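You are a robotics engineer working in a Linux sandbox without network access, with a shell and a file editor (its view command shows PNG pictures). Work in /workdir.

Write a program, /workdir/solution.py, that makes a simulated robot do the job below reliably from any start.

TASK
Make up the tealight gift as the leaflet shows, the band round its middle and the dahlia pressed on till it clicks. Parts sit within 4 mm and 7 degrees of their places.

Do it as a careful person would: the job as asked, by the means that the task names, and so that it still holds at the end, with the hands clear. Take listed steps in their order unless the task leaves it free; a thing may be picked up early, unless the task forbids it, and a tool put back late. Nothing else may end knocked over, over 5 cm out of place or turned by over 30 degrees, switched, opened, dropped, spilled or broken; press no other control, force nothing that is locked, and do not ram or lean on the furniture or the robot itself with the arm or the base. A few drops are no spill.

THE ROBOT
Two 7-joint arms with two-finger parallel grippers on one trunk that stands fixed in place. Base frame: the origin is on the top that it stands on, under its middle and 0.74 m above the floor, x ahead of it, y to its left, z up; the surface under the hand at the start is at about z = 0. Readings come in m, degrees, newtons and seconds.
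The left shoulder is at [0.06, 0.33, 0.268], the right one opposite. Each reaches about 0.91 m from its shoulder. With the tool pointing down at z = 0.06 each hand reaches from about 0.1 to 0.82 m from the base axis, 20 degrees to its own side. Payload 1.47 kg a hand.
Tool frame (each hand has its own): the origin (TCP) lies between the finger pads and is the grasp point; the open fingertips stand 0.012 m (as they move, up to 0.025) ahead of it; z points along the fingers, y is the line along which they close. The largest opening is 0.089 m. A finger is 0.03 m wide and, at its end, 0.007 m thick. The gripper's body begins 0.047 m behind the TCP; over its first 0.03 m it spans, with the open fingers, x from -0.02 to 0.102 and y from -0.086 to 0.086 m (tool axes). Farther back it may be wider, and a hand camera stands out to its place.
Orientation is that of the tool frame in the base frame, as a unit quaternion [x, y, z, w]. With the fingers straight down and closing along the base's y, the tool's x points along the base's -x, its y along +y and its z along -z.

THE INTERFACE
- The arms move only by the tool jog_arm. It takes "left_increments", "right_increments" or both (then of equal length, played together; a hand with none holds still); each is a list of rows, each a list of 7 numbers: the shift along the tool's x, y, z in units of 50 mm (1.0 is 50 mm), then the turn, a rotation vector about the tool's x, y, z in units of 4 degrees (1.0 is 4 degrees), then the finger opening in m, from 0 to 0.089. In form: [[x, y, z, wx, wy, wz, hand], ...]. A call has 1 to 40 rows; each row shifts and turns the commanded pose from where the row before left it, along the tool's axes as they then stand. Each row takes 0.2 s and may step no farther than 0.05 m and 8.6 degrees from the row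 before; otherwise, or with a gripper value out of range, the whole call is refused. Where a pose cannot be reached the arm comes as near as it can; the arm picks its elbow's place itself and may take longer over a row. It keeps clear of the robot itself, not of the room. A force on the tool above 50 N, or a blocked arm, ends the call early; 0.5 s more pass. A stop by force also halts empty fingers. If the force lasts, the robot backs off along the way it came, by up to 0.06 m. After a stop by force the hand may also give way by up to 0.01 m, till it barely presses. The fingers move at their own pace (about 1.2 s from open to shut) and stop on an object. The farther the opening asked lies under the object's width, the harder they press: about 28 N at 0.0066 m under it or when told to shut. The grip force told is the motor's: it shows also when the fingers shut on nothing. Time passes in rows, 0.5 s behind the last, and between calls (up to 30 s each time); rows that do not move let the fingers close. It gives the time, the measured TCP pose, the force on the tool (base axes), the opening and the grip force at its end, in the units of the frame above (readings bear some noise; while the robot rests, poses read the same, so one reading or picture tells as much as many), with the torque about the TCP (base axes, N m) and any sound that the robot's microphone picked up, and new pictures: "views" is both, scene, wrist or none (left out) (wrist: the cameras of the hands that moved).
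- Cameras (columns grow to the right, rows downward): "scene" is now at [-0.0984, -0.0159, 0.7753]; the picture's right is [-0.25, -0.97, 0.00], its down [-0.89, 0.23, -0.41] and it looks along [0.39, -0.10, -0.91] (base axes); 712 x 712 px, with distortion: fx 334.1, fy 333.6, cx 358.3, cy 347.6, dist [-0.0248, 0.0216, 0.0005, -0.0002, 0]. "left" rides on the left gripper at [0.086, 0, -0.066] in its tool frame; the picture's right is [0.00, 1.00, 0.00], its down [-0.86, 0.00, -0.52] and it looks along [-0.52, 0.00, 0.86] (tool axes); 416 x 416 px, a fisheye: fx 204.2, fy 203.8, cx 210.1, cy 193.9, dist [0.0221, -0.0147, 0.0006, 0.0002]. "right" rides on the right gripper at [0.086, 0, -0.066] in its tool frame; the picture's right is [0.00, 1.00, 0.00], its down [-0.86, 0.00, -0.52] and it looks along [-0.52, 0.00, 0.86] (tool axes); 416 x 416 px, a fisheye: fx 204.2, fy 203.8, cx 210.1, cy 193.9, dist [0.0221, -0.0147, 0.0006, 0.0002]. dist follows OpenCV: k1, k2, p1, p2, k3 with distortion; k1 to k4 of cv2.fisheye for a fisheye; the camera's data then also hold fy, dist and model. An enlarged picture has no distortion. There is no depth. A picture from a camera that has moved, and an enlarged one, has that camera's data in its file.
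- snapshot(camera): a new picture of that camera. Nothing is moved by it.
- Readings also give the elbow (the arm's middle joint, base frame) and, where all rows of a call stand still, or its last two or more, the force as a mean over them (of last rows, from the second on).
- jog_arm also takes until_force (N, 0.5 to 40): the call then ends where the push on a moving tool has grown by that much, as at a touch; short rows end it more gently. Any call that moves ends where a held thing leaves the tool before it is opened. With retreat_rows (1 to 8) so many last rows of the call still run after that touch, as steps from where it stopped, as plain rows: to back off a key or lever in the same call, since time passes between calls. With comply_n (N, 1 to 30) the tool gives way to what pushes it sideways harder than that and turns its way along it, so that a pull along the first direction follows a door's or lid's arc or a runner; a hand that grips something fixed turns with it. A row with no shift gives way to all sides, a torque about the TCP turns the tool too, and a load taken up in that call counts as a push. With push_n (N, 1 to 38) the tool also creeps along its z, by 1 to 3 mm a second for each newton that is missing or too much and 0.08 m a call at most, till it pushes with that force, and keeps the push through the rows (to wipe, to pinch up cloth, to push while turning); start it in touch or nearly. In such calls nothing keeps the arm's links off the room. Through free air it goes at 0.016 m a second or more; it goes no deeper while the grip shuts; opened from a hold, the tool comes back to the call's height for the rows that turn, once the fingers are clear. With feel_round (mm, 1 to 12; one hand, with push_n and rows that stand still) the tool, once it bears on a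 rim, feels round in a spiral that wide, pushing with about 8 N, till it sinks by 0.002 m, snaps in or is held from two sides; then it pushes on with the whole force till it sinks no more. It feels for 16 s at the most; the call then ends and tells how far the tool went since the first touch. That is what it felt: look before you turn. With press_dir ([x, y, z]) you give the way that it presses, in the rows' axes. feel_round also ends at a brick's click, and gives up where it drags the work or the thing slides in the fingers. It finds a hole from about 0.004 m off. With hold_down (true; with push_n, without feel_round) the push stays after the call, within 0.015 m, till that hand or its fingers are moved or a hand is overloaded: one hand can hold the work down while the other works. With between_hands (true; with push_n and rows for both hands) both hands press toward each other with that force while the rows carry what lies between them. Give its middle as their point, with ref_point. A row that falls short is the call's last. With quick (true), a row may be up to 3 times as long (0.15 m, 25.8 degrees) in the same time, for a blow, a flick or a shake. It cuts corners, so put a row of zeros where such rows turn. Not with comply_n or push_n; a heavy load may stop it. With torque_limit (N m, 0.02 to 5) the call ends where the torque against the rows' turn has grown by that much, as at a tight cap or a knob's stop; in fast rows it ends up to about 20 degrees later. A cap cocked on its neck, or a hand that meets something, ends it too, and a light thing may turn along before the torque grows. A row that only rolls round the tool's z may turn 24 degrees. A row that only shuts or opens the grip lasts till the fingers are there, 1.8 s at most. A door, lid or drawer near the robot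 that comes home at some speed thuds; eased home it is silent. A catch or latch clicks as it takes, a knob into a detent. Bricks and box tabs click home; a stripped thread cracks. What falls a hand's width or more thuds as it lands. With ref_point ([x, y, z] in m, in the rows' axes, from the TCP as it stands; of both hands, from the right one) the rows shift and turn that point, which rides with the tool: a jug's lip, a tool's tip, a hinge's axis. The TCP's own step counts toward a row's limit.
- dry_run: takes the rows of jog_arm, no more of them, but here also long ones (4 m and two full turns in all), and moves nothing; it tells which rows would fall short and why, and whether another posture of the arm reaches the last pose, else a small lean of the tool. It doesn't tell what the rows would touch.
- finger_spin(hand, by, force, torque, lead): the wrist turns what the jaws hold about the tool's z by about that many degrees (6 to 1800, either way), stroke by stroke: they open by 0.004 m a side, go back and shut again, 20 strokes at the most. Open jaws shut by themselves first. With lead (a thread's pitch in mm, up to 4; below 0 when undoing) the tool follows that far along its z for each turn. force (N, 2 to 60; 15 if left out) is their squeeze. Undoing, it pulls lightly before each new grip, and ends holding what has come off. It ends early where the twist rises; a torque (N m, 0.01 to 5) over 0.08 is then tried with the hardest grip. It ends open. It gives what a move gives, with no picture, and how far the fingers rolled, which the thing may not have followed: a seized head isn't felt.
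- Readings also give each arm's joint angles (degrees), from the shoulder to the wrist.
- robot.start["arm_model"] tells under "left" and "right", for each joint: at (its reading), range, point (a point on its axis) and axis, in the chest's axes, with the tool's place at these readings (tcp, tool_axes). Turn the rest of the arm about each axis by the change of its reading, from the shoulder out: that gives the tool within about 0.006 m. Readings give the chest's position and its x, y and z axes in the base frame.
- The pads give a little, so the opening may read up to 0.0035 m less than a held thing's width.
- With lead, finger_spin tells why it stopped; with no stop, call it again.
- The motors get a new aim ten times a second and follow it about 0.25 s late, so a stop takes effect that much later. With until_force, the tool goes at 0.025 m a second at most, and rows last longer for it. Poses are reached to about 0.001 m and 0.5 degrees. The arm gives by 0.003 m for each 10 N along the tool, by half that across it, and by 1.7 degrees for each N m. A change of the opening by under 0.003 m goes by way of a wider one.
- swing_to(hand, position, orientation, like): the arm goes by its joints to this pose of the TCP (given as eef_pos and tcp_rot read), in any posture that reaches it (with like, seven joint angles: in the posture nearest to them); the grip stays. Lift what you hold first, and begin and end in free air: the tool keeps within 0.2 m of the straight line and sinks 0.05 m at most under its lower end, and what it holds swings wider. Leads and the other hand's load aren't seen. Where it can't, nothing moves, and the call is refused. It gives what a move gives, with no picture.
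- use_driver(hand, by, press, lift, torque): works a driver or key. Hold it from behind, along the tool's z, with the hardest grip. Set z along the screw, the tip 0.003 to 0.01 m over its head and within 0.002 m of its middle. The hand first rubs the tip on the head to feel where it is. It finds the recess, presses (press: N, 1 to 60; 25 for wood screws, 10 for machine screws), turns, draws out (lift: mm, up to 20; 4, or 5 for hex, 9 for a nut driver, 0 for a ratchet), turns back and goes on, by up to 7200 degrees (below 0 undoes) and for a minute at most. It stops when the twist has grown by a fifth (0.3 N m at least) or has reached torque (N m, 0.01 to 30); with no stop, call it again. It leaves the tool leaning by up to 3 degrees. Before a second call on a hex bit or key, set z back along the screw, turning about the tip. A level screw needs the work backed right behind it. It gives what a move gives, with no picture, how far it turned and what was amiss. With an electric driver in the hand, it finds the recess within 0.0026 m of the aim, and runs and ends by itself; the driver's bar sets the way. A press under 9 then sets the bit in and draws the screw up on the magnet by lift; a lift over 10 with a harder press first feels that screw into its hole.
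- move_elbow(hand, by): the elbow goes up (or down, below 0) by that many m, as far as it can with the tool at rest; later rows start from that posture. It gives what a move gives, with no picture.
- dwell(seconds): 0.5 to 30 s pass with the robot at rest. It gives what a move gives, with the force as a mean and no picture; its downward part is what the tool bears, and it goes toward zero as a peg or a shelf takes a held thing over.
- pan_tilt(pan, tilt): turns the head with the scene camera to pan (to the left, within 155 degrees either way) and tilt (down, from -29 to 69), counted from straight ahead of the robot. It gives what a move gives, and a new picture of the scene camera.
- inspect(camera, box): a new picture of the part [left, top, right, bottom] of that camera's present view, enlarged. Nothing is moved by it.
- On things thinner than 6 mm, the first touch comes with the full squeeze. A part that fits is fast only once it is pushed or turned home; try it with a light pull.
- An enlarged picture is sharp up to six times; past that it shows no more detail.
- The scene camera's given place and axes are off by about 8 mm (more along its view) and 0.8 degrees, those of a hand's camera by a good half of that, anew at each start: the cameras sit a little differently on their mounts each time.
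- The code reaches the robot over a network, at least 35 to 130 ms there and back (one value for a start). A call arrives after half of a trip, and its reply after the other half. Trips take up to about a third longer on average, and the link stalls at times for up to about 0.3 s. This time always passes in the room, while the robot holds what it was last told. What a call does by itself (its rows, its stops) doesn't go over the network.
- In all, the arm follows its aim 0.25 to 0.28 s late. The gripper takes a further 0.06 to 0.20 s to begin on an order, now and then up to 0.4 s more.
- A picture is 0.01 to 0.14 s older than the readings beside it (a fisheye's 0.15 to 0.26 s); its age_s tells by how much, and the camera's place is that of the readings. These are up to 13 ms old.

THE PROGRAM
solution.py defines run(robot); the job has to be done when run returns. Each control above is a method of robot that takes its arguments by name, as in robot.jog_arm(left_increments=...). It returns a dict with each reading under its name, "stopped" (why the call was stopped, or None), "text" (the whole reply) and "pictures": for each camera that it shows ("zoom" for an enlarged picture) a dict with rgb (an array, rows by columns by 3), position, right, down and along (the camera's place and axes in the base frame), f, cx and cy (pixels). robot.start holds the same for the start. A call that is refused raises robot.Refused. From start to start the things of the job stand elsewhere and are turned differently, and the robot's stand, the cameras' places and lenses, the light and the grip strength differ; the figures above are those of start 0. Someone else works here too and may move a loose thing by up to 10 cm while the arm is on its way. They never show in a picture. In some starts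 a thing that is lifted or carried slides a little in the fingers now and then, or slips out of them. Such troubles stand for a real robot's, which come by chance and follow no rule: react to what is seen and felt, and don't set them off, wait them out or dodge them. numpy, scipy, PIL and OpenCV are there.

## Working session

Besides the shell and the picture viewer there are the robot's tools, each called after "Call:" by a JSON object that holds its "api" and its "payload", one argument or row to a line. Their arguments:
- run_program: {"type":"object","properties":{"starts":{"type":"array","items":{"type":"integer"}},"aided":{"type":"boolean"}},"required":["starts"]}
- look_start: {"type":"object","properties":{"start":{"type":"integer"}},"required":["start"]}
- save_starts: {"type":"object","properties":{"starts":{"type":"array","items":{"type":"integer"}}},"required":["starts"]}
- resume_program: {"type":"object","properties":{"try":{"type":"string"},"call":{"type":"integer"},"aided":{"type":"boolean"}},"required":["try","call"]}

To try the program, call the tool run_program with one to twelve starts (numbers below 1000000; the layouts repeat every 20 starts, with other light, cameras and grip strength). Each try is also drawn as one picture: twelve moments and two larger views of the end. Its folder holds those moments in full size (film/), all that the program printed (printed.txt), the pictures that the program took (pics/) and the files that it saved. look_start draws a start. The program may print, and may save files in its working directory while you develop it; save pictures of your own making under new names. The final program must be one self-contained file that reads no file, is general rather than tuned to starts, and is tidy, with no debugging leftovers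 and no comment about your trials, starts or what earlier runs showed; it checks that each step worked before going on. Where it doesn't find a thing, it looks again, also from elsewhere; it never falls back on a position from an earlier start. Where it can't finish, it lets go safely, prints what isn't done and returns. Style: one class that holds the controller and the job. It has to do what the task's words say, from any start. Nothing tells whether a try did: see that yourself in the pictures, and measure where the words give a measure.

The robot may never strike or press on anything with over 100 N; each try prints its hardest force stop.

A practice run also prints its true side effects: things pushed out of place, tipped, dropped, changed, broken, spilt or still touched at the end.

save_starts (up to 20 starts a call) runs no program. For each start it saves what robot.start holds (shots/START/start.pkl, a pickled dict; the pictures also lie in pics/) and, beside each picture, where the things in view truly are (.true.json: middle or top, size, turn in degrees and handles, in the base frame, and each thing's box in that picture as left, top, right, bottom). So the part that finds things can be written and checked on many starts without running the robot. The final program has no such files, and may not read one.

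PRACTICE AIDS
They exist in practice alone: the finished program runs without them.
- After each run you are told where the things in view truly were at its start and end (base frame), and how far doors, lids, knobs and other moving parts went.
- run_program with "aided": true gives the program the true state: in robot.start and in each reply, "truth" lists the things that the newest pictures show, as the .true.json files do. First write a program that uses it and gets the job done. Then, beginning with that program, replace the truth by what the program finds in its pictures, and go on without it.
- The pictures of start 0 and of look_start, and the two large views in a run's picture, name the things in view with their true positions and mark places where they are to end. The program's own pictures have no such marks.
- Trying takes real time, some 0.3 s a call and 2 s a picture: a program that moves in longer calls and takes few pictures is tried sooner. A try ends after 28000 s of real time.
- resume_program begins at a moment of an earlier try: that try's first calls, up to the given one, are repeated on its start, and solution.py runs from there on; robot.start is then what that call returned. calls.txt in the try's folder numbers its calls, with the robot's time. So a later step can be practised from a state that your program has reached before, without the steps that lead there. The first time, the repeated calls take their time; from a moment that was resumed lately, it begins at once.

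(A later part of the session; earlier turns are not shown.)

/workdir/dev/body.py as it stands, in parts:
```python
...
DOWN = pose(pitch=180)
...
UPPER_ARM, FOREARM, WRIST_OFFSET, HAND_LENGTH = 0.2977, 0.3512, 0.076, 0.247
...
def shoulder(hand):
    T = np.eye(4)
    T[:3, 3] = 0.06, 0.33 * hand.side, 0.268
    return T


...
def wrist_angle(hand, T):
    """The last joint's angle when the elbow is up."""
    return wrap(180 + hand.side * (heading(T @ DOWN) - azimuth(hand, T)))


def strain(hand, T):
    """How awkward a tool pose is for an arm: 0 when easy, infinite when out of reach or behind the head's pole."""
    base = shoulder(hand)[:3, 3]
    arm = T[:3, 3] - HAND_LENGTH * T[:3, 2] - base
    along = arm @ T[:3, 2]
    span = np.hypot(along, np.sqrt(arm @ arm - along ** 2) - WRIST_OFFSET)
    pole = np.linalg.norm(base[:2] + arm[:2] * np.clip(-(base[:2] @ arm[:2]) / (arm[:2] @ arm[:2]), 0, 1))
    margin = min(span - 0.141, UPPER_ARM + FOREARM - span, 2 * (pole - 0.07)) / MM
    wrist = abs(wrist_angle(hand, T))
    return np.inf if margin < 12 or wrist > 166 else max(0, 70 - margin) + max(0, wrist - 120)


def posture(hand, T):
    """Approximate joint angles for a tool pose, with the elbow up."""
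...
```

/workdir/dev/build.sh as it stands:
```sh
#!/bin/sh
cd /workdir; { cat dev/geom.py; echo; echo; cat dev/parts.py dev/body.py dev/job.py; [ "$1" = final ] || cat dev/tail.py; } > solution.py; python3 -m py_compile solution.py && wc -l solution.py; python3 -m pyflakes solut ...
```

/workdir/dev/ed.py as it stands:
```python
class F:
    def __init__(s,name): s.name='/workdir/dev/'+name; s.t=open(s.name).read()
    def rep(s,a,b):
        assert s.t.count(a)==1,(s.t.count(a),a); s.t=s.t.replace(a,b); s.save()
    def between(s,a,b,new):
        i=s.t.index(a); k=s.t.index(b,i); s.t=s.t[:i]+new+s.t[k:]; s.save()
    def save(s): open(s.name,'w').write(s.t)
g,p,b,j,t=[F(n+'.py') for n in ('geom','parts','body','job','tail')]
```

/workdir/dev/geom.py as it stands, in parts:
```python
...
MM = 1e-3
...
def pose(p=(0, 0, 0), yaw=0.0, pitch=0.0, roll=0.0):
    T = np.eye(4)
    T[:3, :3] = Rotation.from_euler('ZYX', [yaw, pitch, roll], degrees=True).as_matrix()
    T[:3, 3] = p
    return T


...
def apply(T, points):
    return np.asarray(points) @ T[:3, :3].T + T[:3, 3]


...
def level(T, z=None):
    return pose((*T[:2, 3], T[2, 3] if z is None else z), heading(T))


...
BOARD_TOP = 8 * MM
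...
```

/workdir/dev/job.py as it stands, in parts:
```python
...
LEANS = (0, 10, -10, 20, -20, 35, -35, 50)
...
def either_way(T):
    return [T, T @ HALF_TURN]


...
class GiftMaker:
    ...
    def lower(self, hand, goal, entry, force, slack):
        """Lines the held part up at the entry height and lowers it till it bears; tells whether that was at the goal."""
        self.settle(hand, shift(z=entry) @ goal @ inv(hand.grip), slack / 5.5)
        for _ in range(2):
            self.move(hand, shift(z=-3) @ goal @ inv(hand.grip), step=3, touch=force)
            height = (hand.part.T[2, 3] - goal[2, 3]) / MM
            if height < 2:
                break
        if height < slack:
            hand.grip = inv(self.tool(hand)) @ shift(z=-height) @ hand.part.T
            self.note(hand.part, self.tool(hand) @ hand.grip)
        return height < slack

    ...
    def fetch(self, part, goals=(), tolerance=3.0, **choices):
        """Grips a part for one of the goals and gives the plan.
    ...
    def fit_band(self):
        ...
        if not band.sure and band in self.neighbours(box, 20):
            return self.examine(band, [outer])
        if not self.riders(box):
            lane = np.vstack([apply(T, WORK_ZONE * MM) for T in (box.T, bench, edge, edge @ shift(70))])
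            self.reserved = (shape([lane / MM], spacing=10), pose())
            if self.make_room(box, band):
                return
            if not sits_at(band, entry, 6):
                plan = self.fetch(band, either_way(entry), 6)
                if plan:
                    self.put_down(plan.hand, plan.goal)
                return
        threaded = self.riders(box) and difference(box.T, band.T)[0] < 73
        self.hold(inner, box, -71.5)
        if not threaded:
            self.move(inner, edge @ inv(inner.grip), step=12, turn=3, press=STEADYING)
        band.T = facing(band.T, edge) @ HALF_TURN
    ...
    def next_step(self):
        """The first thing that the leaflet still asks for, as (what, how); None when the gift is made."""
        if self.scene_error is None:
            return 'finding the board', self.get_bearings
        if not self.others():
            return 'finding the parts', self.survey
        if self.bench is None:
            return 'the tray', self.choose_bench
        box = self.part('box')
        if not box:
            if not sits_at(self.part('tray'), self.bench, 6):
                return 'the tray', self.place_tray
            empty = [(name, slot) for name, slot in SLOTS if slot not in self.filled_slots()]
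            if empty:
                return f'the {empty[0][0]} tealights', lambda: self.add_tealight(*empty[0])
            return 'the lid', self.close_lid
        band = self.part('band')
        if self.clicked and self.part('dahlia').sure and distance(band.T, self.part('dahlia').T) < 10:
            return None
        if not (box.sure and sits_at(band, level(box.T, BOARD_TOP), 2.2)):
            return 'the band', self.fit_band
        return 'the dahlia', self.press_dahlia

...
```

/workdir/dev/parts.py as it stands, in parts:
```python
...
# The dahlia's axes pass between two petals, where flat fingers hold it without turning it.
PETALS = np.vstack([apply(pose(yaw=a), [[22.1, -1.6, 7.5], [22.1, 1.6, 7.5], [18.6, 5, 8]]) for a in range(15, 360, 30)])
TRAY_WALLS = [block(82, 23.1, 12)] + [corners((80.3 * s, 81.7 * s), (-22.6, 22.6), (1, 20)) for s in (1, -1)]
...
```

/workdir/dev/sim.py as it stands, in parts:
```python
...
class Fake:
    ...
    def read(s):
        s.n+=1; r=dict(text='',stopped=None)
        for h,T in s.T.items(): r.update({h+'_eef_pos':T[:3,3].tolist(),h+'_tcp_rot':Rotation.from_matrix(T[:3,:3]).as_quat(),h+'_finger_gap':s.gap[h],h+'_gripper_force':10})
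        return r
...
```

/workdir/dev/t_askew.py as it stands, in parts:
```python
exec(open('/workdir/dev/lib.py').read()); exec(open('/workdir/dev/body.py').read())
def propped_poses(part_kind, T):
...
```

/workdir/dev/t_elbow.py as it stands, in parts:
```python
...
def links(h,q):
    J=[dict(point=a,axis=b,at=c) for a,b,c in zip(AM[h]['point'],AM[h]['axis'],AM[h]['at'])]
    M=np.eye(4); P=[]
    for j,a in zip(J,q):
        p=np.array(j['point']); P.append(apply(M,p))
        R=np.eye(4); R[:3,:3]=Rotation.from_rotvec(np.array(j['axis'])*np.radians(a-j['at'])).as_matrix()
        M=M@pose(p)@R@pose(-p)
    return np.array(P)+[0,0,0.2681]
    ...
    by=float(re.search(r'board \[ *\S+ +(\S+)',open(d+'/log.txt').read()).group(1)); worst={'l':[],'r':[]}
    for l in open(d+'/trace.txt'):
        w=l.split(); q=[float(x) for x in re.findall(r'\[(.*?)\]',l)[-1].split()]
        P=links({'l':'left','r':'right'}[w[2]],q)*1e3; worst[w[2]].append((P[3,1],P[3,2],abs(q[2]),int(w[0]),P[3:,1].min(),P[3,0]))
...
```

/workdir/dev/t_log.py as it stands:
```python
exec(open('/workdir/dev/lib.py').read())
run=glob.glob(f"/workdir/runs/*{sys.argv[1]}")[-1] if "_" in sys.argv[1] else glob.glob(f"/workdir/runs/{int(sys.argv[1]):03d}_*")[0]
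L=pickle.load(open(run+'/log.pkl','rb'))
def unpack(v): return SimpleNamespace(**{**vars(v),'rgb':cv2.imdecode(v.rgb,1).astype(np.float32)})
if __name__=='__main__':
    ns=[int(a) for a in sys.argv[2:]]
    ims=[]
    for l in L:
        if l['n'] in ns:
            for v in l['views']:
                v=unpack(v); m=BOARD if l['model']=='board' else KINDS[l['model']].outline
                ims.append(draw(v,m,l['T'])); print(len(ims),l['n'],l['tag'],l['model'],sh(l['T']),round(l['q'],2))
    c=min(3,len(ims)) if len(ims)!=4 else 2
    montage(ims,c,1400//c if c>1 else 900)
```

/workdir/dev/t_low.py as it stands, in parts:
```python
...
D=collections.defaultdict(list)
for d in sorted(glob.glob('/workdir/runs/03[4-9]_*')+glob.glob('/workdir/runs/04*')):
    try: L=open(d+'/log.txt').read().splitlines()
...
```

```bash
cd /workdir; cat > dev/t_elbow2.py <<'EOF'
__name__='x'
exec(open('/workdir/dev/t_elbow.py').read()); exec(open('/workdir/dev/body.py').read())
R=[]
for d in sorted(glob.glob('/workdir/runs/03[3-9]_*')+glob.glob('/workdir/runs/04*')):
    try: L=open(d+'/trace.txt').read().splitlines()
    except OSError: continue
    for l in L:
        w=l.split(); B=[[float(x) for x in s.replace(',',' ').split()] for s in re.findall(r'\[(.*?)\]',l)]
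        if int(w[0])<48: continue
        h=SimpleNamespace(side=1 if w[2]=='l' else -1); T=pose(np.array(B[0])*MM,*B[1])@DOWN
        base=shoulder(h)[:3,3]; arm=T[:3,3]-HAND_LENGTH*T[:3,2]-base; al=arm@T[:3,2]
        span=np.hypot(al,np.sqrt(arm@arm-al**2)-WRIST_OFFSET)
        P=links({'l':'left','r':'right'}[w[2]],B[-1]); u=arm[:2]/np.linalg.norm(arm[:2]); e=(P[3]-base)[:2]
        R.append((h.side,(span-0.141)*1e3,(u[0]*e[1]-u[1]*e[0])*h.side*1e3,e[1]*h.side*1e3,B[-1][3],int(d.split('start')[1]),int(w[0])))
R=np.array(R); np.save('/tmp/R.npy',R)
for lo,hi in ((0,20),(20,30),(30,40),(40,50),(50,60),(60,70),(70,80),(80,100),(100,150),(150,600)):
    s=R[(R[:,1]>=lo)&(R[:,1]<hi)]
    if len(s): print(lo,hi,len(s),'side offset',np.percentile(s[:,2],[0,5,50,95,100]).round(),'outward y',np.percentile(s[:,3],[50,95,100]).round(),'j4',s[:,4].max(), s[s[:,3].argmax(),[0,5,6]])
EOF
python3 dev/t_elbow2.py
```

```text
0 20 19 side offset [-23. -22. -16.  32.  33.] outward y [-23.  99. 102.] j4 177.0 [-1. 26. 96.]
20 30 14 side offset [-36. -33.   1.  32.  32.] outward y [ 27. 116. 140.] j4 176.0 [  1. 111. 229.]
30 40 107 side offset [-34. -23.  33. 182. 264.] outward y [ 27. 195. 287.] j4 174.0 [ -1. 113. 341.]
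40 50 84 side offset [-20. -16.  24. 264. 265.] outward y [ 22. 287. 288.] j4 172.0 [ -1. 113. 343.]
50 60 169 side offset [-72. -19.  19.  61. 141.] outward y [ 14. 106. 169.] j4 170.0 [  1. 111. 226.]
60 70 334 side offset [-52.  -9.  13.  64. 150.] outward y [ 13.  77. 169.] j4 168.0 [  1. 111. 225.]
70 80 475 side offset [-83. -17.  10.  85. 137.] outward y [ 11.  68. 159.] j4 166.0 [-1. 83. 78.]
80 100 871 side offset [-116.  -13.    2.   69.  164.] outward y [ 10.  79. 140.] j4 164.0 [ -1.  75. 295.]
100 150 2627 side offset [-123.  -17.   -1.   25.  179.] outward y [ -9.  57. 130.] j4 160.0 [ -1.  75. 316.]
150 600 11377 side offset [-177.  -13.    3.   30.  208.] outward y [-71.   2.  58.] j4 150.0 [ -1.  70. 392.]
```

```bash
cd /workdir; awk '$1>=318 && $1<=337 && $3=="r"' runs/041_start113/trace.txt | sed 's/F \[.*\] g/g/' | cut -c1-130; echo; awk '$1>=318 && $1<=345 && $3=="r"' runs/041_start115/trace.txt | sed 's/F \[.*\] g/g/' | cut -c1-130; python3 - <<'EOF'
import numpy as np
R=np.load('/tmp/R.npy'); s=R[(R[:,0]<0)&(R[:,3]>120)]
for n in np.unique(s[:,5]): t=s[s[:,5]==n]; print(int(n),int(n)%20,t[:,6].astype(int).tolist(),t[:,3].max().round())
EOF
```

```text
318 jog_arm r 3 [327.6   0.   99.7] [-89.8   0.2   0. ] g 67.5 0.0 [ 41   3  10 137  -1  40 -39] 
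321 jog_arm r 3 [328.4  -0.6 159.6] [-89.8   0.1  -0.1] g 72.4 0.1 [ 41  -4  10 133   1  51 -40] 
322 swing_to r 0 [ 424.1 -388.8  160.2] [-146.    34.9   -0. ] g 72.4 0.1 [  9 -28 -29 162  34  25 -82] 
323 jog_arm r 1 [ 424.5 -387.6  155.3] [-145.9   35.    -0.2] g 72.4 0.2 [ 11 -28 -30 162  36  24 -83] 
326 jog_arm r 4 [ 419.3 -306.4  101.3] [-146.1   35.5    0.1] g 72.4 0.2 [  50  -24  -46  166   68    1 -100] 
329 jog_arm r 1 [ 416.  -308.7  100.1] [-145.4   34.5   -0.1] g 72.4 0.0 [ 44 -23 -42 167  64   3 -97] 
332 jog_arm r 3 [ 416.6 -309.9   63.8] [-145.4   34.9    0. ] g 72.4 0.1 [  84  -43  -80  163   74  -22 -118] 
333 jog_arm r 1 [ 417.6 -308.5   65.3] [-145.3   35.     0.1] g 72.4 0.0 [  84  -43  -80  163   73  -22 -117] 
334 jog_arm r 5 [ 416.  -307.6   41.2] [-145.4   35.    -0.1] g 72.4 0.2 [  90  -51  -89  164   61  -30 -112] 
335 jog_arm r 1 [ 416.1 -309.1   41.4] [-145.3   35.     0.1] g 72.4 0.2 [  89  -51  -89  164   61  -30 -112] 
336 jog_arm r 1 [ 416.9 -309.    40.2] [-145.4   35.    -0.1] g 72.4 0.1 [  90  -51  -90  164   61  -30 -112] 
337 jog_arm r 1 [ 416.9 -309.    40.3] [-145.4   35.    -0.1] g 54.8 9.8 [  90  -51  -90  164   61  -30 -112] 

318 jog_arm r 1 [ 420.3 -160.    34.8] [89.7 -0.1  0.1] g 49.6 0.1 [ 12   9  13 144  -4  28 118] 
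319 jog_arm r 5 [ 420.  -159.    95.9] [89.7 -0.2  0. ] g 49.6 0.1 [ 12  -1  14 142   1  39 115] 
320 jog_arm r 3 [ 420.2 -160.1  159.5] [89.7 -0.2  0. ] g 72.4 0.1 [ 12  -9  13 138   3  50 113] 
321 swing_to r 0 [154.2 -91.  159.4] [-151.8   -0.1    0.2] g 72.4 0.1 [ 70 -40  -1 163  -1  58  41] 
322 jog_arm r 1 [154.1 -90.4 151.8] [-152.3    0.1   -0.3] g 72.4 0.1 [ 69 -40  -1 164   0  55  41] 
325 jog_arm r 3 [215.4 -58.2  96.4] [-152.3   -0.2    0.2] g 72.4 0.2 [ 65 -17  -6 159  -3  39  34] 
328 jog_arm r 1 [212.5 -58.   95.7] [-150.9    0.3   -0.3] g 72.4 0.0 [ 66 -18  -6 160  -2  38  34] 
331 jog_arm r 3 [212.1 -57.3  59.5] [-150.9    0.1   -0.2] g 72.4 0.1 [ 66 -10  -5 161  -2  30  33] 
332 jog_arm r 5 [212.1 -58.6  36.6] [-150.9    0.1   -0.2] g 72.4 0.1 [ 66  -6  -5 162  -1  24  32] 
333 jog_arm r 1 [212.1 -58.7  36.5] [-150.9    0.1   -0.2] g 54.5 17.1 [ 66  -5  -5 162  -1  24  32] 
334 jog_arm r 4 [211.7 -57.8  69.4] [-151.    -0.     0.1] g 54.5 16.0 [ 65 -12  -4 160  -2  32  33] 
335 jog_arm r 21 [ 329.8 -454.3   69.1] [-89.8   0.1  -0.1] g 54.5 17.3 [ 35 -32 -66 160 -44  43 -83] 
336 jog_arm r 3 [ 328.2 -454.4   41.3] [-89.8  -0.    0.2] g 54.5 17.0 [ 40 -24 -74 162 -45  34 -83] 
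337 jog_arm r 6 [ 328.4 -455.5   28.4] [-89.8  -0.    0.2] g 54.5 16.7 [ 45 -20 -80 162 -44  29 -84] STOP
338 jog_arm r 1 [ 328.4 -455.5   28.3] [-89.8  -0.    0.2] g 64.9 0.0 [ 45 -20 -80 162 -44  29 -84] 
339 jog_arm r 4 [ 328.6 -455.9   88.7] [-89.8  -0.1   0.2] g 64.9 0.2 [ 31 -36 -61 160 -43  48 -83] 
340 jog_arm r 3 [ 327.6 -526.9  143.7] [-89.8  -0.    0.2] g 72.9 0.0 [ 27 -41 -61 149 -41  61 -94] 
343 jog_arm r 4 [ 327.4 -455.    87.3] [-89.9  -0.1  -0.1] g 72.9 0.0 [ 31 -35 -61 160 -43  48 -83] 
66 6 [447] 140.0
73 13 [411, 412, 413, 414, 415, 416, 417, 420, 421, 422, 423, 424, 425] 287.0
75 15 [295, 296, 316] 140.0
78 18 [237] 122.0
80 0 [471] 140.0
83 3 [78, 79] 159.0
113 13 [332, 333, 334, 335, 336, 337, 338, 341, 342, 343, 344, 345, 346, 347] 288.0
115 15 [321, 322, 346] 140.0
```

```bash
cd /workdir; sed -i 's/int(w\[0\])))$/int(w[0]),posture(h,T)[5]))/' dev/t_elbow2.py; python3 dev/t_elbow2.py >/dev/null; python3 - <<'EOF'
import numpy as np
R=np.load('/tmp/R.npy')
for lo,hi in ((-90,-10),(-10,0),(0,5),(5,10),(10,15),(15,20),(20,30),(30,50),(50,200)):
    s=R[(R[:,7]>=lo)&(R[:,7]<hi)]
    if len(s): print(lo,hi,len(s),'side offset',np.percentile(s[:,2],[0,5,50,95,100]).round(),'outward y',np.percentile(s[:,3],[50,95,100]).round(),np.unique(s[:,5]*s[:,0]).astype(int)[:12])
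s=R[(R[:,0]<0)&(R[:,3]>120)]; print(s[:,[5,6,1,3,7]].round()[::2])
EOF
```

```text
-90 -10 28 side offset [  1.   1.   6. 264. 265.] outward y [-82. 288. 288.] [-113  -73  -53   38   78  118]
-10 0 44 side offset [-75. -74.  80. 264. 264.] outward y [-28. 287. 288.] [-124 -113 -104  -73  -53   38   78  118]
0 5 14 side offset [-123. -123.  -68.   81.   87.] outward y [-84.  14.  19.] [-124 -106 -104   38   77   78  118  137]
5 10 25 side offset [-105. -104.   -5.  230.  264.] outward y [-19. 245. 285.] [-113 -106  -80  -75  -73  -64  -53  -24   38   77   78  118]
10 15 516 side offset [-83. -18.  -8.  15.  48.] outward y [-48. -16.   8.] [-142 -137 -128 -124 -119 -118 -117 -115 -114 -113 -111 -110]
15 20 345 side offset [-81. -24.   1.  17.  47.] outward y [-41.   3.  25.] [-142 -137 -128 -124 -119 -118 -117 -116 -115 -114 -113 -112]
20 30 2904 side offset [-79. -15.   2.  32. 259.] outward y [-21.  27. 282.] [-142 -137 -128 -124 -119 -118 -117 -116 -115 -114 -113 -112]
30 50 8992 side offset [-131.  -14.    4.   38.  175.] outward y [-61.  27. 140.] [-142 -137 -128 -124 -119 -118 -117 -116 -115 -114 -113 -112]
50 200 3209 side offset [-177.  -11.    2.   34.  179.] outward y [-48.  62. 169.] [-142 -137 -128 -124 -119 -118 -117 -116 -115 -114 -113 -112]
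[[ 66. 447.  57. 140.  60.]
 [ 73. 412.  37. 190.  -3.]
 [ 73. 414.  43. 218. -11.]
 [ 73. 416.  44. 218. -12.]
 [ 73. 420.  37. 286.  -1.]
 [ 73. 422.  44. 287. -11.]
 [ 73. 424.  37. 285.   9.]
 [ 75. 295.  86. 140.  57.]
 [ 75. 316. 103. 130.  55.]
 [ 80. 471.  32. 140.  33.]
 [ 83.  79.  67. 155.  66.]
 [113. 333.  39. 197.  -3.]
 [113. 335.  43. 228. -11.]
 [113. 337.  44. 228. -11.]
 [113. 341.  38. 287.  -0.]
 [113. 343.  41. 288. -10.]
 [113. 345.  42. 288. -10.]
 [113. 347.  46. 282.  26.]
 [115. 322.  81. 139.  56.]]
```

```bash
cd /workdir; python3 - <<'EOF'
exec(open('dev/ed.py').read())
b.rep('''    """How awkward a tool pose is for an arm: 0 when easy, infinite when out of reach or behind the head's pole."""
''','''    """How awkward a tool pose is for an arm: 0 when easy, infinite when out of reach or behind the head's pole.

    A wrist that is nearly straight counts as awkward, because the arm then swings its elbow far out.
    """
''')
b.rep('''    wrist = abs(wrist_angle(hand, T))
    return np.inf if margin < 12 or wrist > 166 else max(0, 70 - margin) + max(0, wrist - 120)
''','''    bend, wrist = posture(hand, T)[5:]
    if margin < 12 or abs(wrist) > 166 or bend < -10:
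        return np.inf
    return max(0, 70 - margin) + max(0, abs(wrist) - 120) + 6 * max(0, 8 - bend)
''')
j.rep("level(box.T, BOARD_TOP), 2.2)):","level(box.T, BOARD_TOP), 1.7)):")
p.rep("""PETALS = np.vstack([apply(pose(yaw=a), [[22.1, -1.6, 7.5], [22.1, 1.6, 7.5], [18.6, 5, 8]]) for a in range(15, 360, 30)])""",
"""PETAL = np.array([[22.1, -1.6, 7.5], [22.1, 1.6, 7.5], [18.6, 5, 8]])
PETALS = np.vstack([apply(pose(yaw=angle), PETAL) for angle in range(15, 360, 30)])""")
j.rep('''"""Lines the held part up at the entry height and lowers it till it bears; tells whether that was at the goal."""''',
'''"""Lines the held part up at the entry height and lowers it till it bears; tells whether it is at the goal."""''')
EOF
dev/build.sh; (timeout 560 python3 dev/sim.py 10 19 > /tmp/s1.txt 2>&1 &) ; timeout 500 python3 dev/sim.py 0 9; sleep 15; cat /tmp/s1.txt; for n in 13 4 18; do python3 dev/sim.py $n $n -v | grep "plan" | awk '{for(i=1;i<=NF;i++) if($i ~ /^c[0-9]+$/ && substr($i,2)+0>90) print}' | cut -c1-150; done
```

```text
1611 solution.py
0 4s calls 152 asides 0 maxcost 89 strain 35.0 board y -100 
1 4s calls 143 asides 0 maxcost 80 strain 37.0 board y -133 
2 5s calls 162 asides 1 maxcost 79 strain 35.0 board y -86 
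3 4s calls 150 asides 0 maxcost 87 strain 38.0 board y -64 
4 5s calls 181 asides 2 maxcost 83 strain 31.0 board y -100 
5 3s calls 153 asides 0 maxcost 83 strain 39.0 board y 64 
6 4s calls 169 asides 1 maxcost 97 strain 40.0 board y 11 
7 4s calls 169 asides 1 maxcost 102 strain 39.0 board y -67 
8 6s calls 193 asides 3 maxcost 75 strain 33.0 board y 50 
9 4s calls 162 asides 1 maxcost 79 strain 37.0 board y -31 
10 7s calls 164 asides 1 maxcost 73 strain 37.0 board y -50 
11 6s calls 162 asides 1 maxcost 80 strain 38.0 board y -34 
12 4s calls 149 asides 0 maxcost 89 strain 31.0 board y -101 
13 4s calls 161 asides 1 maxcost 165 strain 37.0 board y -28 
14 3s calls 150 asides 0 maxcost 80 strain 36.0 board y -78 
15 5s calls 191 asides 3 maxcost 89 strain 44.0 board y 0 
16 5s calls 166 asides 1 maxcost 76 strain 33.0 board y -63 
17 4s calls 189 asides 3 maxcost 117 strain 40.0 board y 0 
18 3s calls 155 asides 0 maxcost 96 strain 38.0 board y -50 
19 4s calls 160 asides 1 maxcost 90 strain 39.0 board y -49 
  plan band [ 421.5 -305.1    8. ] y-145 t0 2 0.2s r c165 o73 lean35 off-7 j7 -31 -> [328. 427.   0.] y90 t0
  plan band [ 423. -304.    8.] y-145 t0 2 0.2s r c164 o73 lean35 off-7 j7 -30 -> [328. 427.   0.] y90 t0
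  plan tray [ 191.9 -279.3    8. ] y101 t0 2 0.4s r c96 o64 lean35 off-58 j7 -59 -> [314.   0.   8.] y-90 t0
  plan tray [ 193. -281.    8.] y101 t0 2 0.4s r c94 o64 lean35 off-58 j7 -60 -> [314.   0.   8.] y-90 t0
```

```bash
cd /workdir; python3 - <<'EOF'
exec(open('dev/ed.py').read())
j.rep("plan = self.fetch(band, either_way(entry), 6)","plan = self.fetch(band, either_way(entry), 6, leans=LEANS[:5])")
EOF
dev/build.sh; (timeout 570 python3 dev/sim.py 200 289 4 > /tmp/s1.txt 2>&1 &) ; timeout 560 python3 dev/sim.py 300 389 2 > /tmp/s2.txt; sleep 10; cat /tmp/s1.txt /tmp/s2.txt | wc -l; cat /tmp/s1.txt /tmp/s2.txt | awk '$8>125 || /\[/' | cut -c1-250
```

```text
1611 solution.py
180
238 4s calls 155 asides 0 maxcost 166 strain 38.0 board y -50 
351 15s calls 152 asides 0 maxcost 140 strain 38.0 board y -34 
366 4s calls 166 asides 1 maxcost 150 strain 41.0 board y 11 
```

```bash
cd /workdir; (timeout 1500 python3 dev/sim.py 400 559 8 > /tmp/s1.txt 2>&1 &)
```

```text
(no output)
```

Call:
{"api": "run_program", "payload": {
  "starts": [153,158,160,161,163,164,165,166,167,168,169,170]
}}

```text
start 153: the program ran to its end; ended at 449 s after 335 calls; force stops 0; side effects: none; picture: runs/042_start153/film.png
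truly, at the start (base frame, m): slim card tray middle [0.291, 0.148, 0.018], turned 143.0 degrees; peach tealight middle [0.357, -0.144, 0.017], turned -2.0 degrees; ivory tealight middle [0.357, 0.295, 0.017], turned 107.0 degrees; ivory tealight middle [0.436, -0.056, 0.017], turned 81.0 degrees; peach tealight middle [0.463, 0.197, 0.017], turned -68.0 degrees; slim flowered lid middle [0.197, -0.142, 0.016], turned 92.0 degrees; ribbon band middle [0.423, -0.304, 0.023], turned -145.0 degrees; paper dahlia middle [0.392, -0.213, 0.016], turned -105.0 degrees; black project board middle [0.359, -0.028, 0.004], turned -90.0 degrees; leaflet middle [0.634, -0.05, 0.133], turned -90.0 degrees
truly, at the end (base frame, m): slim card tray middle [0.327, 0.001, 0.018], turned 90.0 degrees; peach tealight middle [0.327, -0.059, 0.019], turned -71.0 degrees; ivory tealight middle [0.327, 0.02, 0.019], turned 106.0 degrees; ivory tealight middle [0.327, -0.02, 0.019], turned 80.0 degrees; peach tealight middle [0.326, 0.061, 0.019], turned -68.0 degrees; slim flowered lid middle [0.171, -0.143, 0.012], turned 94.0 degrees; ribbon band middle [0.423, -0.304, 0.023], turned -145.0 degrees; paper dahlia middle [0.392, -0.213, 0.016], turned -105.0 degrees
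Trouble with the tray: the tray slipped out of the fingers.
Trouble with the peach tealights: the peach slipped out of the fingers.
Trouble with the peach tealights: the peach slipped out of the fingers.
Trouble with the lid: the fingers met something beside the lid.
Trouble with the lid: the lid can't be moved from where it lies.
Trouble with the lid: the lid can't be reached.
Trouble with the lid: the lid can't be reached.
Trouble with the lid: the lid can't be reached.
Trouble with the lid: the lid can't be reached.
Trouble with the lid: the lid can't be reached.
Trouble with the lid: the lid can't be reached.
Trouble with the lid: the lid can't be reached.
Trouble with the lid: the lid can't be reached.
Trouble with the lid: the lid can't be reached.
Trouble with the lid: the lid can't be reached.
Not done: the lid, and whatever follows it on the leaflet.

start 158: the program ran to its end; ended at 602 s after 454 calls; force stops 0; side effects: none; picture: runs/042_start158/film.png
truly, at the start (base frame, m): slim card tray middle [0.193, -0.28, 0.018], turned 101.0 degrees; peach tealight middle [0.193, 0.091, 0.017], turned -40.0 degrees; ivory tealight middle [0.237, 0.249, 0.017], turned -37.0 degrees; ivory tealight middle [0.433, 0.098, 0.017], turned -150.0 degrees; peach tealight middle [0.441, 0.193, 0.017], turned -12.0 degrees; slim flowered lid middle [0.219, -0.059, 0.016], turned -87.0 degrees; ribbon band middle [0.272, -0.297, 0.023], turned -153.0 degrees; paper dahlia middle [0.399, -0.058, 0.016], turned 104.0 degrees; leaflet middle [0.634, -0.1, 0.133], turned -90.0 degrees; black project board middle [0.347, -0.05, 0.004], turned -90.0 degrees
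truly, at the end (base frame, m): slim card tray middle [0.312, 0.001, 0.02], turned 91.0 degrees; peach tealight middle [0.312, 0.062, 0.02], turned -39.0 degrees; ivory tealight middle [0.313, -0.02, 0.02], turned -37.0 degrees; ivory tealight middle [0.312, 0.02, 0.02], turned -149.0 degrees; peach tealight middle [0.313, -0.059, 0.02], turned -12.0 degrees; slim flowered lid middle [0.312, 0.001, 0.023], turned -89.0 degrees; ribbon band middle [0.312, 0.002, 0.023], turned -87.0 degrees; paper dahlia middle [0.312, 0.002, 0.042], turned 93.0 degrees
The gift is made up.

start 160: the program ran to its end; ended at 462 s after 350 calls; force stops 0; side effects: none; picture: runs/042_start160/film.png
truly, at the start (base frame, m): slim card tray middle [0.215, -0.205, 0.018], turned -20.0 degrees; peach tealight middle [0.214, 0.212, 0.017], turned 100.0 degrees; ivory tealight middle [0.374, 0.253, 0.017], turned 179.0 degrees; ivory tealight middle [0.212, 0.042, 0.017], turned -32.0 degrees; peach tealight middle [0.456, 0.17, 0.017], turned 54.0 degrees; slim flowered lid middle [0.477, -0.251, 0.016], turned 97.0 degrees; ribbon band middle [0.342, -0.306, 0.023], turned 168.0 degrees; paper dahlia middle [0.282, -0.378, 0.016], turned 177.0 degrees; black project board middle [0.361, -0.1, 0.004], turned -90.0 degrees; leaflet middle [0.634, -0.1, 0.133], turned -90.0 degrees
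truly, at the end (base frame, m): slim card tray middle [0.329, -0.001, 0.02], turned -89.0 degrees; peach tealight middle [0.329, -0.061, 0.02], turned 102.0 degrees; ivory tealight middle [0.329, -0.021, 0.02], turned 179.0 degrees; ivory tealight middle [0.328, 0.02, 0.02], turned -32.0 degrees; peach tealight middle [0.328, 0.059, 0.02], turned 55.0 degrees; slim flowered lid middle [0.329, 0.0, 0.023], turned 91.0 degrees; ribbon band middle [0.329, 0.0, 0.023], turned 91.0 degrees; paper dahlia middle [0.329, 0.0, 0.042], turned -179.0 degrees
The gift is made up.

start 161: the program ran to its end; ended at 470 s after 357 calls; force stops 0; side effects: none; picture: runs/042_start161/film.png
truly, at the start (base frame, m): slim card tray middle [0.21, -0.175, 0.018], turned 102.0 degrees; peach tealight middle [0.313, -0.233, 0.017], turned -46.0 degrees; ivory tealight middle [0.416, 0.143, 0.017], turned -4.0 degrees; ivory tealight middle [0.363, 0.225, 0.017], turned 55.0 degrees; peach tealight middle [0.419, 0.078, 0.017], turned -97.0 degrees; slim flowered lid middle [0.431, -0.046, 0.016], turned -44.0 degrees; ribbon band middle [0.311, -0.164, 0.023], turned 120.0 degrees; paper dahlia middle [0.392, -0.293, 0.016], turned -180.0 degrees; black project board middle [0.346, -0.133, 0.004], turned -91.0 degrees; leaflet middle [0.633, -0.122, 0.133], turned -91.0 degrees
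truly, at the end (base frame, m): slim card tray middle [0.3, 0.002, 0.02], turned 89.0 degrees; peach tealight middle [0.299, -0.059, 0.02], turned -47.0 degrees; ivory tealight middle [0.3, 0.021, 0.02], turned -5.0 degrees; ivory tealight middle [0.3, -0.019, 0.02], turned 54.0 degrees; peach tealight middle [0.301, 0.061, 0.02], turned -98.0 degrees; slim flowered lid middle [0.301, 0.001, 0.023], turned -91.0 degrees; ribbon band middle [0.3, 0.001, 0.023], turned 89.0 degrees; paper dahlia middle [0.3, 0.001, 0.042], turned 179.0 degrees
Trouble with the tray: the tray is not where it was.
The gift is made up.

start 163: the program ran to its end; ended at 493 s after 379 calls; force stops 0; side effects: none; picture: runs/042_start163/film.png
truly, at the start (base frame, m): slim card tray middle [0.19, -0.157, 0.018], turned 6.0 degrees; peach tealight middle [0.435, -0.138, 0.017], turned -99.0 degrees; ivory tealight middle [0.277, 0.253, 0.017], turned -29.0 degrees; ivory tealight middle [0.32, -0.196, 0.017], turned 94.0 degrees; peach tealight middle [0.202, 0.031, 0.017], turned -78.0 degrees; slim flowered lid middle [0.412, -0.01, 0.016], turned 95.0 degrees; ribbon band middle [0.325, -0.112, 0.023], turned -163.0 degrees; paper dahlia middle [0.27, -0.331, 0.016], turned -127.0 degrees; leaflet middle [0.585, -0.087, 0.133], turned -91.0 degrees; black project board middle [0.304, -0.064, 0.004], turned -89.0 degrees
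truly, at the end (base frame, m): slim card tray middle [0.3, 0.041, 0.02], turned 91.0 degrees; peach tealight middle [0.301, -0.018, 0.02], turned -99.0 degrees; ivory tealight middle [0.3, 0.062, 0.02], turned -27.0 degrees; ivory tealight middle [0.299, 0.021, 0.02], turned 95.0 degrees; peach tealight middle [0.3, 0.102, 0.02], turned -78.0 degrees; slim flowered lid middle [0.3, 0.042, 0.023], turned 91.0 degrees; ribbon band middle [0.3, 0.042, 0.023], turned -89.0 degrees; paper dahlia middle [0.3, 0.042, 0.042], turned -119.0 degrees
The gift is made up.

start 164: the program ran to its end; ended at 537 s after 406 calls; force stops 0; side effects: none; picture: runs/042_start164/film.png
truly, at the start (base frame, m): slim card tray middle [0.301, -0.118, 0.018], turned -61.0 degrees; peach tealight middle [0.259, 0.256, 0.017], turned 45.0 degrees; ivory tealight middle [0.196, -0.008, 0.015], turned 38.0 degrees; ivory tealight middle [0.214, 0.122, 0.017], turned 17.0 degrees; peach tealight middle [0.385, 0.19, 0.017], turned 145.0 degrees; slim flowered lid middle [0.351, 0.049, 0.016], turned 36.0 degrees; ribbon band middle [0.492, -0.221, 0.023], turned 45.0 degrees; paper dahlia middle [0.19, -0.201, 0.011], turned 122.0 degrees; black project board middle [0.361, -0.1, 0.004], turned -90.0 degrees; leaflet middle [0.634, -0.1, 0.133], turned -90.0 degrees
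truly, at the end (base frame, m): slim card tray middle [0.371, -0.119, 0.02], turned -90.0 degrees; peach tealight middle [0.371, -0.06, 0.02], turned 45.0 degrees; ivory tealight middle [0.371, -0.14, 0.02], turned 34.0 degrees; ivory tealight middle [0.371, -0.1, 0.02], turned 14.0 degrees; peach tealight middle [0.371, -0.179, 0.02], turned 146.0 degrees; slim flowered lid middle [0.37, -0.12, 0.023], turned 90.0 degrees; ribbon band middle [0.371, -0.12, 0.023], turned 90.0 degrees; paper dahlia middle [0.371, -0.12, 0.042], turned 150.0 degrees
The gift is made up.

start 165: the program ran to its end; ended at 437 s after 336 calls; force stops 0; side effects: none; picture: runs/042_start165/film.png
truly, at the start (base frame, m): slim card tray middle [0.192, 0.189, 0.018], turned -93.0 degrees; peach tealight middle [0.197, 0.006, 0.017], turned 107.0 degrees; ivory tealight middle [0.309, 0.35, 0.017], turned 14.0 degrees; ivory tealight middle [0.322, -0.079, 0.017], turned 65.0 degrees; peach tealight middle [0.307, 0.192, 0.017], turned -8.0 degrees; slim flowered lid middle [0.429, 0.114, 0.016], turned 128.0 degrees; ribbon band middle [0.468, -0.057, 0.023], turned -85.0 degrees; paper dahlia middle [0.221, -0.204, 0.016], turned 21.0 degrees; leaflet middle [0.632, 0.058, 0.133], turned -90.0 degrees; black project board middle [0.346, 0.064, 0.004], turned -89.0 degrees
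truly, at the end (base frame, m): slim card tray middle [0.298, 0.04, 0.02], turned -90.0 degrees; peach tealight middle [0.298, -0.02, 0.02], turned 107.0 degrees; ivory tealight middle [0.298, 0.06, 0.02], turned 13.0 degrees; ivory tealight middle [0.298, 0.021, 0.02], turned 66.0 degrees; peach tealight middle [0.297, 0.1, 0.02], turned -8.0 degrees; slim flowered lid middle [0.298, 0.04, 0.023], turned 90.0 degrees; ribbon band middle [0.298, 0.04, 0.023], turned -89.0 degrees; paper dahlia middle [0.298, 0.04, 0.042], turned 31.0 degrees
The gift is made up.

start 166: the program ran to its end; ended at 470 s after 387 calls; force stops 0; side effects: none; picture: runs/042_start166/film.png
truly, at the start (base frame, m): slim card tray middle [0.461, -0.197, 0.018], turned -67.0 degrees; peach tealight middle [0.25, 0.095, 0.017], turned -134.0 degrees; ivory tealight middle [0.205, 0.208, 0.017], turned 20.0 degrees; ivory tealight middle [0.418, 0.241, 0.017], turned 125.0 degrees; peach tealight middle [0.271, 0.18, 0.017], turned -56.0 degrees; slim flowered lid middle [0.4, 0.028, 0.016], turned -79.0 degrees; ribbon band middle [0.244, 0.0, 0.023], turned 138.0 degrees; paper dahlia middle [0.325, -0.258, 0.016], turned 123.0 degrees; black project board middle [0.353, 0.011, 0.004], turned -89.0 degrees; leaflet middle [0.634, 0.0, 0.133], turned -90.0 degrees
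truly, at the end (base frame, m): slim card tray middle [0.312, -0.119, 0.02], turned -89.0 degrees; peach tealight middle [0.314, -0.179, 0.02], turned -133.0 degrees; ivory tealight middle [0.313, -0.138, 0.02], turned 20.0 degrees; ivory tealight middle [0.313, -0.098, 0.02], turned 125.0 degrees; peach tealight middle [0.312, -0.059, 0.02], turned -41.0 degrees; slim flowered lid middle [0.313, -0.119, 0.023], turned -89.0 degrees; ribbon band middle [0.313, -0.119, 0.023], turned 91.0 degrees; paper dahlia middle [0.313, -0.119, 0.042], turned 121.0 degrees
The gift is made up.

start 167: the program ran to its end; ended at 499 s after 405 calls; force stops 0; side effects: none; picture: runs/042_start167/film.png
truly, at the start (base frame, m): slim card tray middle [0.462, -0.113, 0.018], turned 86.0 degrees; peach tealight middle [0.22, -0.044, 0.017], turned -120.0 degrees; ivory tealight middle [0.202, 0.215, 0.017], turned -11.0 degrees; ivory tealight middle [0.428, 0.241, 0.017], turned -103.0 degrees; peach tealight middle [0.284, 0.069, 0.017], turned 161.0 degrees; slim flowered lid middle [0.438, 0.075, 0.016], turned 70.0 degrees; ribbon band middle [0.375, -0.289, 0.023], turned 22.0 degrees; paper dahlia middle [0.35, -0.139, 0.016], turned -84.0 degrees; black project board middle [0.342, -0.067, 0.004], turned -93.0 degrees; leaflet middle [0.634, -0.1, 0.133], turned -90.0 degrees
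truly, at the end (base frame, m): slim card tray middle [0.315, 0.02, 0.02], turned 87.0 degrees; peach tealight middle [0.312, -0.04, 0.02], turned -124.0 degrees; ivory tealight middle [0.314, -0.001, 0.02], turned -14.0 degrees; ivory tealight middle [0.315, 0.039, 0.02], turned -105.0 degrees; peach tealight middle [0.318, 0.079, 0.02], turned 144.0 degrees; slim flowered lid middle [0.314, 0.021, 0.023], turned 87.0 degrees; ribbon band middle [0.315, 0.021, 0.023], turned 87.0 degrees; paper dahlia middle [0.315, 0.021, 0.042], turned -93.0 degrees
Trouble with the tray: the fingers missed the peach.
The gift is made up.

start 168: the program ran to its end; ended at 526 s after 406 calls; force stops 0; side effects: none; picture: runs/042_start168/film.png
truly, at the start (base frame, m): slim card tray middle [0.406, -0.077, 0.018], turned 95.0 degrees; peach tealight middle [0.218, 0.142, 0.017], turned 82.0 degrees; ivory tealight middle [0.206, 0.338, 0.017], turned 6.0 degrees; ivory tealight middle [0.198, 0.051, 0.016], turned 94.0 degrees; peach tealight middle [0.195, 0.268, 0.015], turned -156.0 degrees; slim flowered lid middle [0.431, 0.279, 0.016], turned 89.0 degrees; ribbon band middle [0.446, -0.222, 0.023], turned 102.0 degrees; paper dahlia middle [0.266, -0.085, 0.016], turned -110.0 degrees; black project board middle [0.361, 0.05, 0.004], turned -90.0 degrees; leaflet middle [0.634, 0.05, 0.133], turned -90.0 degrees
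truly, at the end (base frame, m): slim card tray middle [0.371, 0.001, 0.02], turned 90.0 degrees; peach tealight middle [0.37, -0.059, 0.02], turned 82.0 degrees; ivory tealight middle [0.37, 0.02, 0.02], turned 53.0 degrees; ivory tealight middle [0.371, -0.02, 0.02], turned 101.0 degrees; peach tealight middle [0.371, 0.061, 0.02], turned -143.0 degrees; slim flowered lid middle [0.371, 0.0, 0.023], turned 90.0 degrees; ribbon band middle [0.37, 0.0, 0.023], turned 90.0 degrees; paper dahlia middle [0.37, 0.0, 0.042], turned -119.0 degrees
Trouble with the peach tealights: the peach slipped out of the fingers.
The gift is made up.

start 169: the program ran to its end; ended at 529 s after 408 calls; force stops 0; side effects: none; picture: runs/042_start169/film.png
truly, at the start (base frame, m): slim card tray middle [0.426, 0.052, 0.018], turned 13.0 degrees; peach tealight middle [0.367, 0.171, 0.017], turned -58.0 degrees; ivory tealight middle [0.439, 0.133, 0.017], turned 56.0 degrees; ivory tealight middle [0.44, 0.241, 0.017], turned 25.0 degrees; peach tealight middle [0.419, -0.047, 0.017], turned -28.0 degrees; slim flowered lid middle [0.191, -0.139, 0.016], turned -117.0 degrees; ribbon band middle [0.461, -0.131, 0.023], turned 178.0 degrees; paper dahlia middle [0.303, -0.188, 0.016], turned 102.0 degrees; black project board middle [0.359, -0.031, 0.004], turned -90.0 degrees; leaflet middle [0.634, 0.0, 0.133], turned -90.0 degrees
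truly, at the end (base frame, m): slim card tray middle [0.327, 0.001, 0.02], turned 90.0 degrees; peach tealight middle [0.327, 0.061, 0.02], turned -58.0 degrees; ivory tealight middle [0.327, -0.019, 0.02], turned 55.0 degrees; ivory tealight middle [0.327, 0.021, 0.02], turned 25.0 degrees; peach tealight middle [0.327, -0.059, 0.02], turned -29.0 degrees; slim flowered lid middle [0.328, 0.001, 0.023], turned -90.0 degrees; ribbon band middle [0.327, 0.002, 0.023], turned 90.0 degrees; paper dahlia middle [0.327, 0.002, 0.042], turned 90.0 degrees
The gift is made up.

start 170: the program ran to its end; ended at 646 s after 467 calls; force stops 0; side effects: none; picture: runs/042_start170/film.png
truly, at the start (base frame, m): slim card tray middle [0.449, 0.066, 0.018], turned -91.0 degrees; peach tealight middle [0.293, 0.244, 0.017], turned -79.0 degrees; ivory tealight middle [0.142, 0.161, 0.014], turned -171.0 degrees; ivory tealight middle [0.205, 0.055, 0.017], turned -1.0 degrees; peach tealight middle [0.379, 0.102, 0.017], turned -32.0 degrees; slim flowered lid middle [0.219, -0.189, 0.016], turned -176.0 degrees; ribbon band middle [0.434, -0.168, 0.023], turned -71.0 degrees; paper dahlia middle [0.228, -0.331, 0.016], turned 125.0 degrees; leaflet middle [0.584, -0.05, 0.133], turned -90.0 degrees; black project board middle [0.311, -0.05, 0.004], turned -90.0 degrees
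truly, at the end (base frame, m): slim card tray middle [0.328, -0.039, 0.02], turned -90.0 degrees; peach tealight middle [0.329, 0.02, 0.02], turned -79.0 degrees; ivory tealight middle [0.329, -0.018, 0.02], turned 172.0 degrees; ivory tealight middle [0.329, -0.058, 0.02], turned -2.0 degrees; peach tealight middle [0.327, -0.098, 0.02], turned -33.0 degrees; slim flowered lid middle [0.328, -0.039, 0.023], turned -90.0 degrees; ribbon band middle [0.328, -0.039, 0.023], turned -90.0 degrees; paper dahlia middle [0.328, -0.039, 0.042], turned 119.0 degrees
Trouble with the peach tealights: the fingers missed the peach.
Trouble with the band: the fingers missed the band.
Trouble with the dahlia: the dahlia is not where it was.
The gift is made up.
```

```bash
cd /workdir; sed -n '/STEP the lid/,$p' runs/042_start153/log.txt | grep -v "found \(tray\|dahlia\|band\)\|missing" | head -28 | cut -c1-150; n=$(grep -m1 "met something" runs/042_start153/log.txt | sed 's/\[\([0-9]*\).*/\1/'); awk -v n=$n '$1>=n-12 && $1<=n+3' runs/042_start153/trace.txt | cut -c1-135; cat /tmp/s1.txt | wc -l; awk '$8>150 || /\[/' /tmp/s1.txt | cut -c1-250
```

```text
[262 311s] STEP the lid
[262 311s]  plan lid 2 0.2s l c12 o68 lean0 off-0 j7 -16 -> [326.9   1.1  12.5] y90.2 t0.0
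[270 321s]   pose lid 2 [ 199.8 -142.3    7.1] y92.0 t17.2 0.79 moved 4.6
[270 321s]  plan lid 16 0.7s l c62 o68 lean0 off25 j7 -14 -> [ 239.8 -108.2    8. ] y90.2 t0.0
[273 329s]   look lid [ 0.1 -0.4  0.1] 0.9
[277 335s] TROUBLE in grasp the fingers met something beside the lid
[284 340s]   found lid [ 172. -140.    8.] y92.0 t0.0 0.58
[284 340s] STEP the lid
[284 340s]  plan lid 2 0.2s r c42 o68 lean10 off-25 j7 -29 -> [326.9   1.1  12.5] y-89.8 t0.0
[291 351s]   pose lid 2 [ 171.8 -142.6    3.7] y93.6 t9.6 0.6 moved 2.6
[294 358s]   pose lid 3 [ 173.1 -136.8   -0. ] y90.2 t0.0 0.38 moved 3.3
[294 358s]  plan lid 16 1.9s NONE
[294 358s]  plan lid 16 1.8s NONE
[294 358s]  plan lid 16 1.7s NONE
[294 358s]  plan lid 16 1.8s NONE
[294 358s] TROUBLE in set_aside the lid can't be moved from where it lies
[299 391s]   found lid [ 172. -140.    8.] y92.0 t0.0 0.57
[299 391s] STEP the lid
[299 391s]  plan lid 2 1.1s NONE
[299 391s]  plan lid 0 1.4s NONE
[299 391s] TROUBLE in fetch the lid can't be reached
[303 391s]   found lid [ 172. -140.    8.] y92.0 t0.0 0.57
[303 391s] STEP the lid
[303 391s]  plan lid 2 1.2s NONE
[303 391s]  plan lid 0 1.7s NONE
[303 391s] TROUBLE in fetch the lid can't be reached
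[307 391s]   found lid [ 172. -140.    8.] y92.0 t0.0 0.57
[307 391s] STEP the lid
265 jog_arm l 1 [197.4 -68.1 149.6] [89.7 -0.2 -0.1] F [0.1, 0.2, -0.9] g 67.7 0.0 [ 68  -3   3 134   0  49 -19] 
268 jog_arm l 3 [ 197.1 -137.3   94.9] [89.8 -0.2  0.2] F [0.0, -0.6, -0.2] g 67.7 0.1 [ 69  14   5 123  -2  43 -15] 
271 jog_arm l 3 [ 191.8 -117.9   96. ] [ 92.1   0.6 -17. ] F [0.1, 0.4, -0.1] g 67.7 0.1 [ 78  10   1 130 -27  40  12] 
274 jog_arm l 4 [ 182.2 -118.    57.3] [ 92.    0.6 -17. ] F [0.4, -1.0, -0.2] g 67.7 0.0 [ 78  14   1 131 -30  35  17] 
275 jog_arm l 1 [ 182.9 -117.9   58.5] [ 92.1   0.5 -17.6] F [0.5, 0.3, 0.3] g 67.7 0.0 [ 79  14   1 131 -31  36  18] 
276 jog_arm l 5 [ 186.7 -117.5   48.5] [ 92.1   0.5 -17.4] F [1.3, 0.3, 1.4] g 67.7 0.0 [ 78  16   1 131 -32  34  18] STOP
277 jog_arm l 5 [ 186.4 -117.4   48.2] [ 92.    0.4 -17.1] F [0.5, -0.6, 2.0] g 67.7 0.1 [ 78  16   1 131 -32  34  18] STOP
278 jog_arm l 6 [ 186.7 -117.8  108.9] [ 92.1   0.5 -17.2] F [-0.5, 0.1, 0.4] g 67.7 0.1 [ 77   8   3 130 -26  42  12] 
279 jog_arm l 3 [ 212.9 -100.6  159.3] [ 92.    0.3 -17.1] F [0.2, 0.5, -0.2] g 67.7 0.0 [ 74   0   2 130 -23  48   4] 
280 swing_to l 0 [299.7 430.1 450.4] [180.   -0.1   0.2] F [-0.1, -0.1, -0.4] g 67.7 0.0 [-22 -36  -1 111   0 105 -22] 
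160
427 5s calls 156 asides 0 maxcost 154 strain 39.0 board y -67 
491 35s calls 104 asides 1 maxcost 58 strain 0 board y -34 ["Trouble with the band: the band can't be reached.", 'Not done: the band, and whatever follows it on the leaflet.']
498 11s calls 151 asides 0 maxcost 170 strain 36.0 board y -50 
516 11s calls 168 asides 2 maxcost 106 strain 34.0 board y -63 ["Trouble with the band: the band can't be moved from where it lies.", 'The gift is made up.']
```

```bash
cd /workdir; python3 dev/t_log.py 042_start153 291 294 273; python3 dev/sim.py 491 491 8 -v | grep -A4 -m1 "plan band" | cut -c1-140;  python3 dev/sim.py 516 516 8 -v | grep -B7 -A6 -m1 "Trouble" | cut -c1-140
```

```text
1 273 look lid [ 200.15 -142.17    7.19] [ 91.98   0.45 -17.17] 0.9
2 291 pose lid [ 171.79 -142.55    3.73] [93.6  -0.13 -9.59] 0.6
3 291 pose lid [ 171.79 -142.55    3.73] [93.6  -0.13 -9.59] 0.6
4 294 pose lid [ 173.1  -136.85   -0.  ] [90.23  0.   -0.  ] 0.38
5 294 pose lid [ 173.1  -136.85   -0.  ] [90.23  0.   -0.  ] 0.38
6 294 pose lid [ 173.1  -136.85   -0.  ] [90.23  0.   -0.  ] 0.38
  plan band [ 155.3 -241.5    8. ] y118 t0 2 0.2s NONE
  plan band [ 155.3 -241.5    8. ] y118 t0 0 0.3s NONE
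  plan band [ 155.3 -241.5    8. ] y118 t0 0 0.2s NONE
  plan band [ 155.3 -241.5    8. ] y118 t0 0 0.2s NONE
Trouble with the band: the band can't be reached.
  plan band [ 219.5 -351.9    8. ] y85 t0 2 0.3s NONE
  plan band [ 219.5 -351.9    8. ] y85 t0 0 0.0s l c82 o73 lean20 off1 j7 -18
  plan band [ 218.1 -349.4    8. ] y85 t0 2 0.3s NONE
  plan band [ 218.1 -349.4    8. ] y85 t0 48 0.6s NONE
  plan band [ 218.1 -349.4    8. ] y85 t0 64 0.5s NONE
  plan band [ 218.1 -349.4    8. ] y85 t0 64 0.4s NONE
  plan band [ 218.1 -349.4    8. ] y85 t0 64 0.4s NONE
Trouble with the band: the band can't be moved from where it lies.
STEP the band
  plan band [ 218.1 -349.4    8. ] y85 t0 2 0.3s NONE
  plan band [ 218.1 -349.4    8. ] y85 t0 0 0.0s r c97 o73 lean50 off12 j7 -97
  plan band [ 218.1 -349.4    8. ] y85 t0 2 0.3s NONE
  plan band [ 218.1 -349.4    8. ] y85 t0 48 0.2s r c106 o73 lean50 off12 j7 -97 -> [255.7 -43.7   8. ] y-44 t0
STEP the band
```

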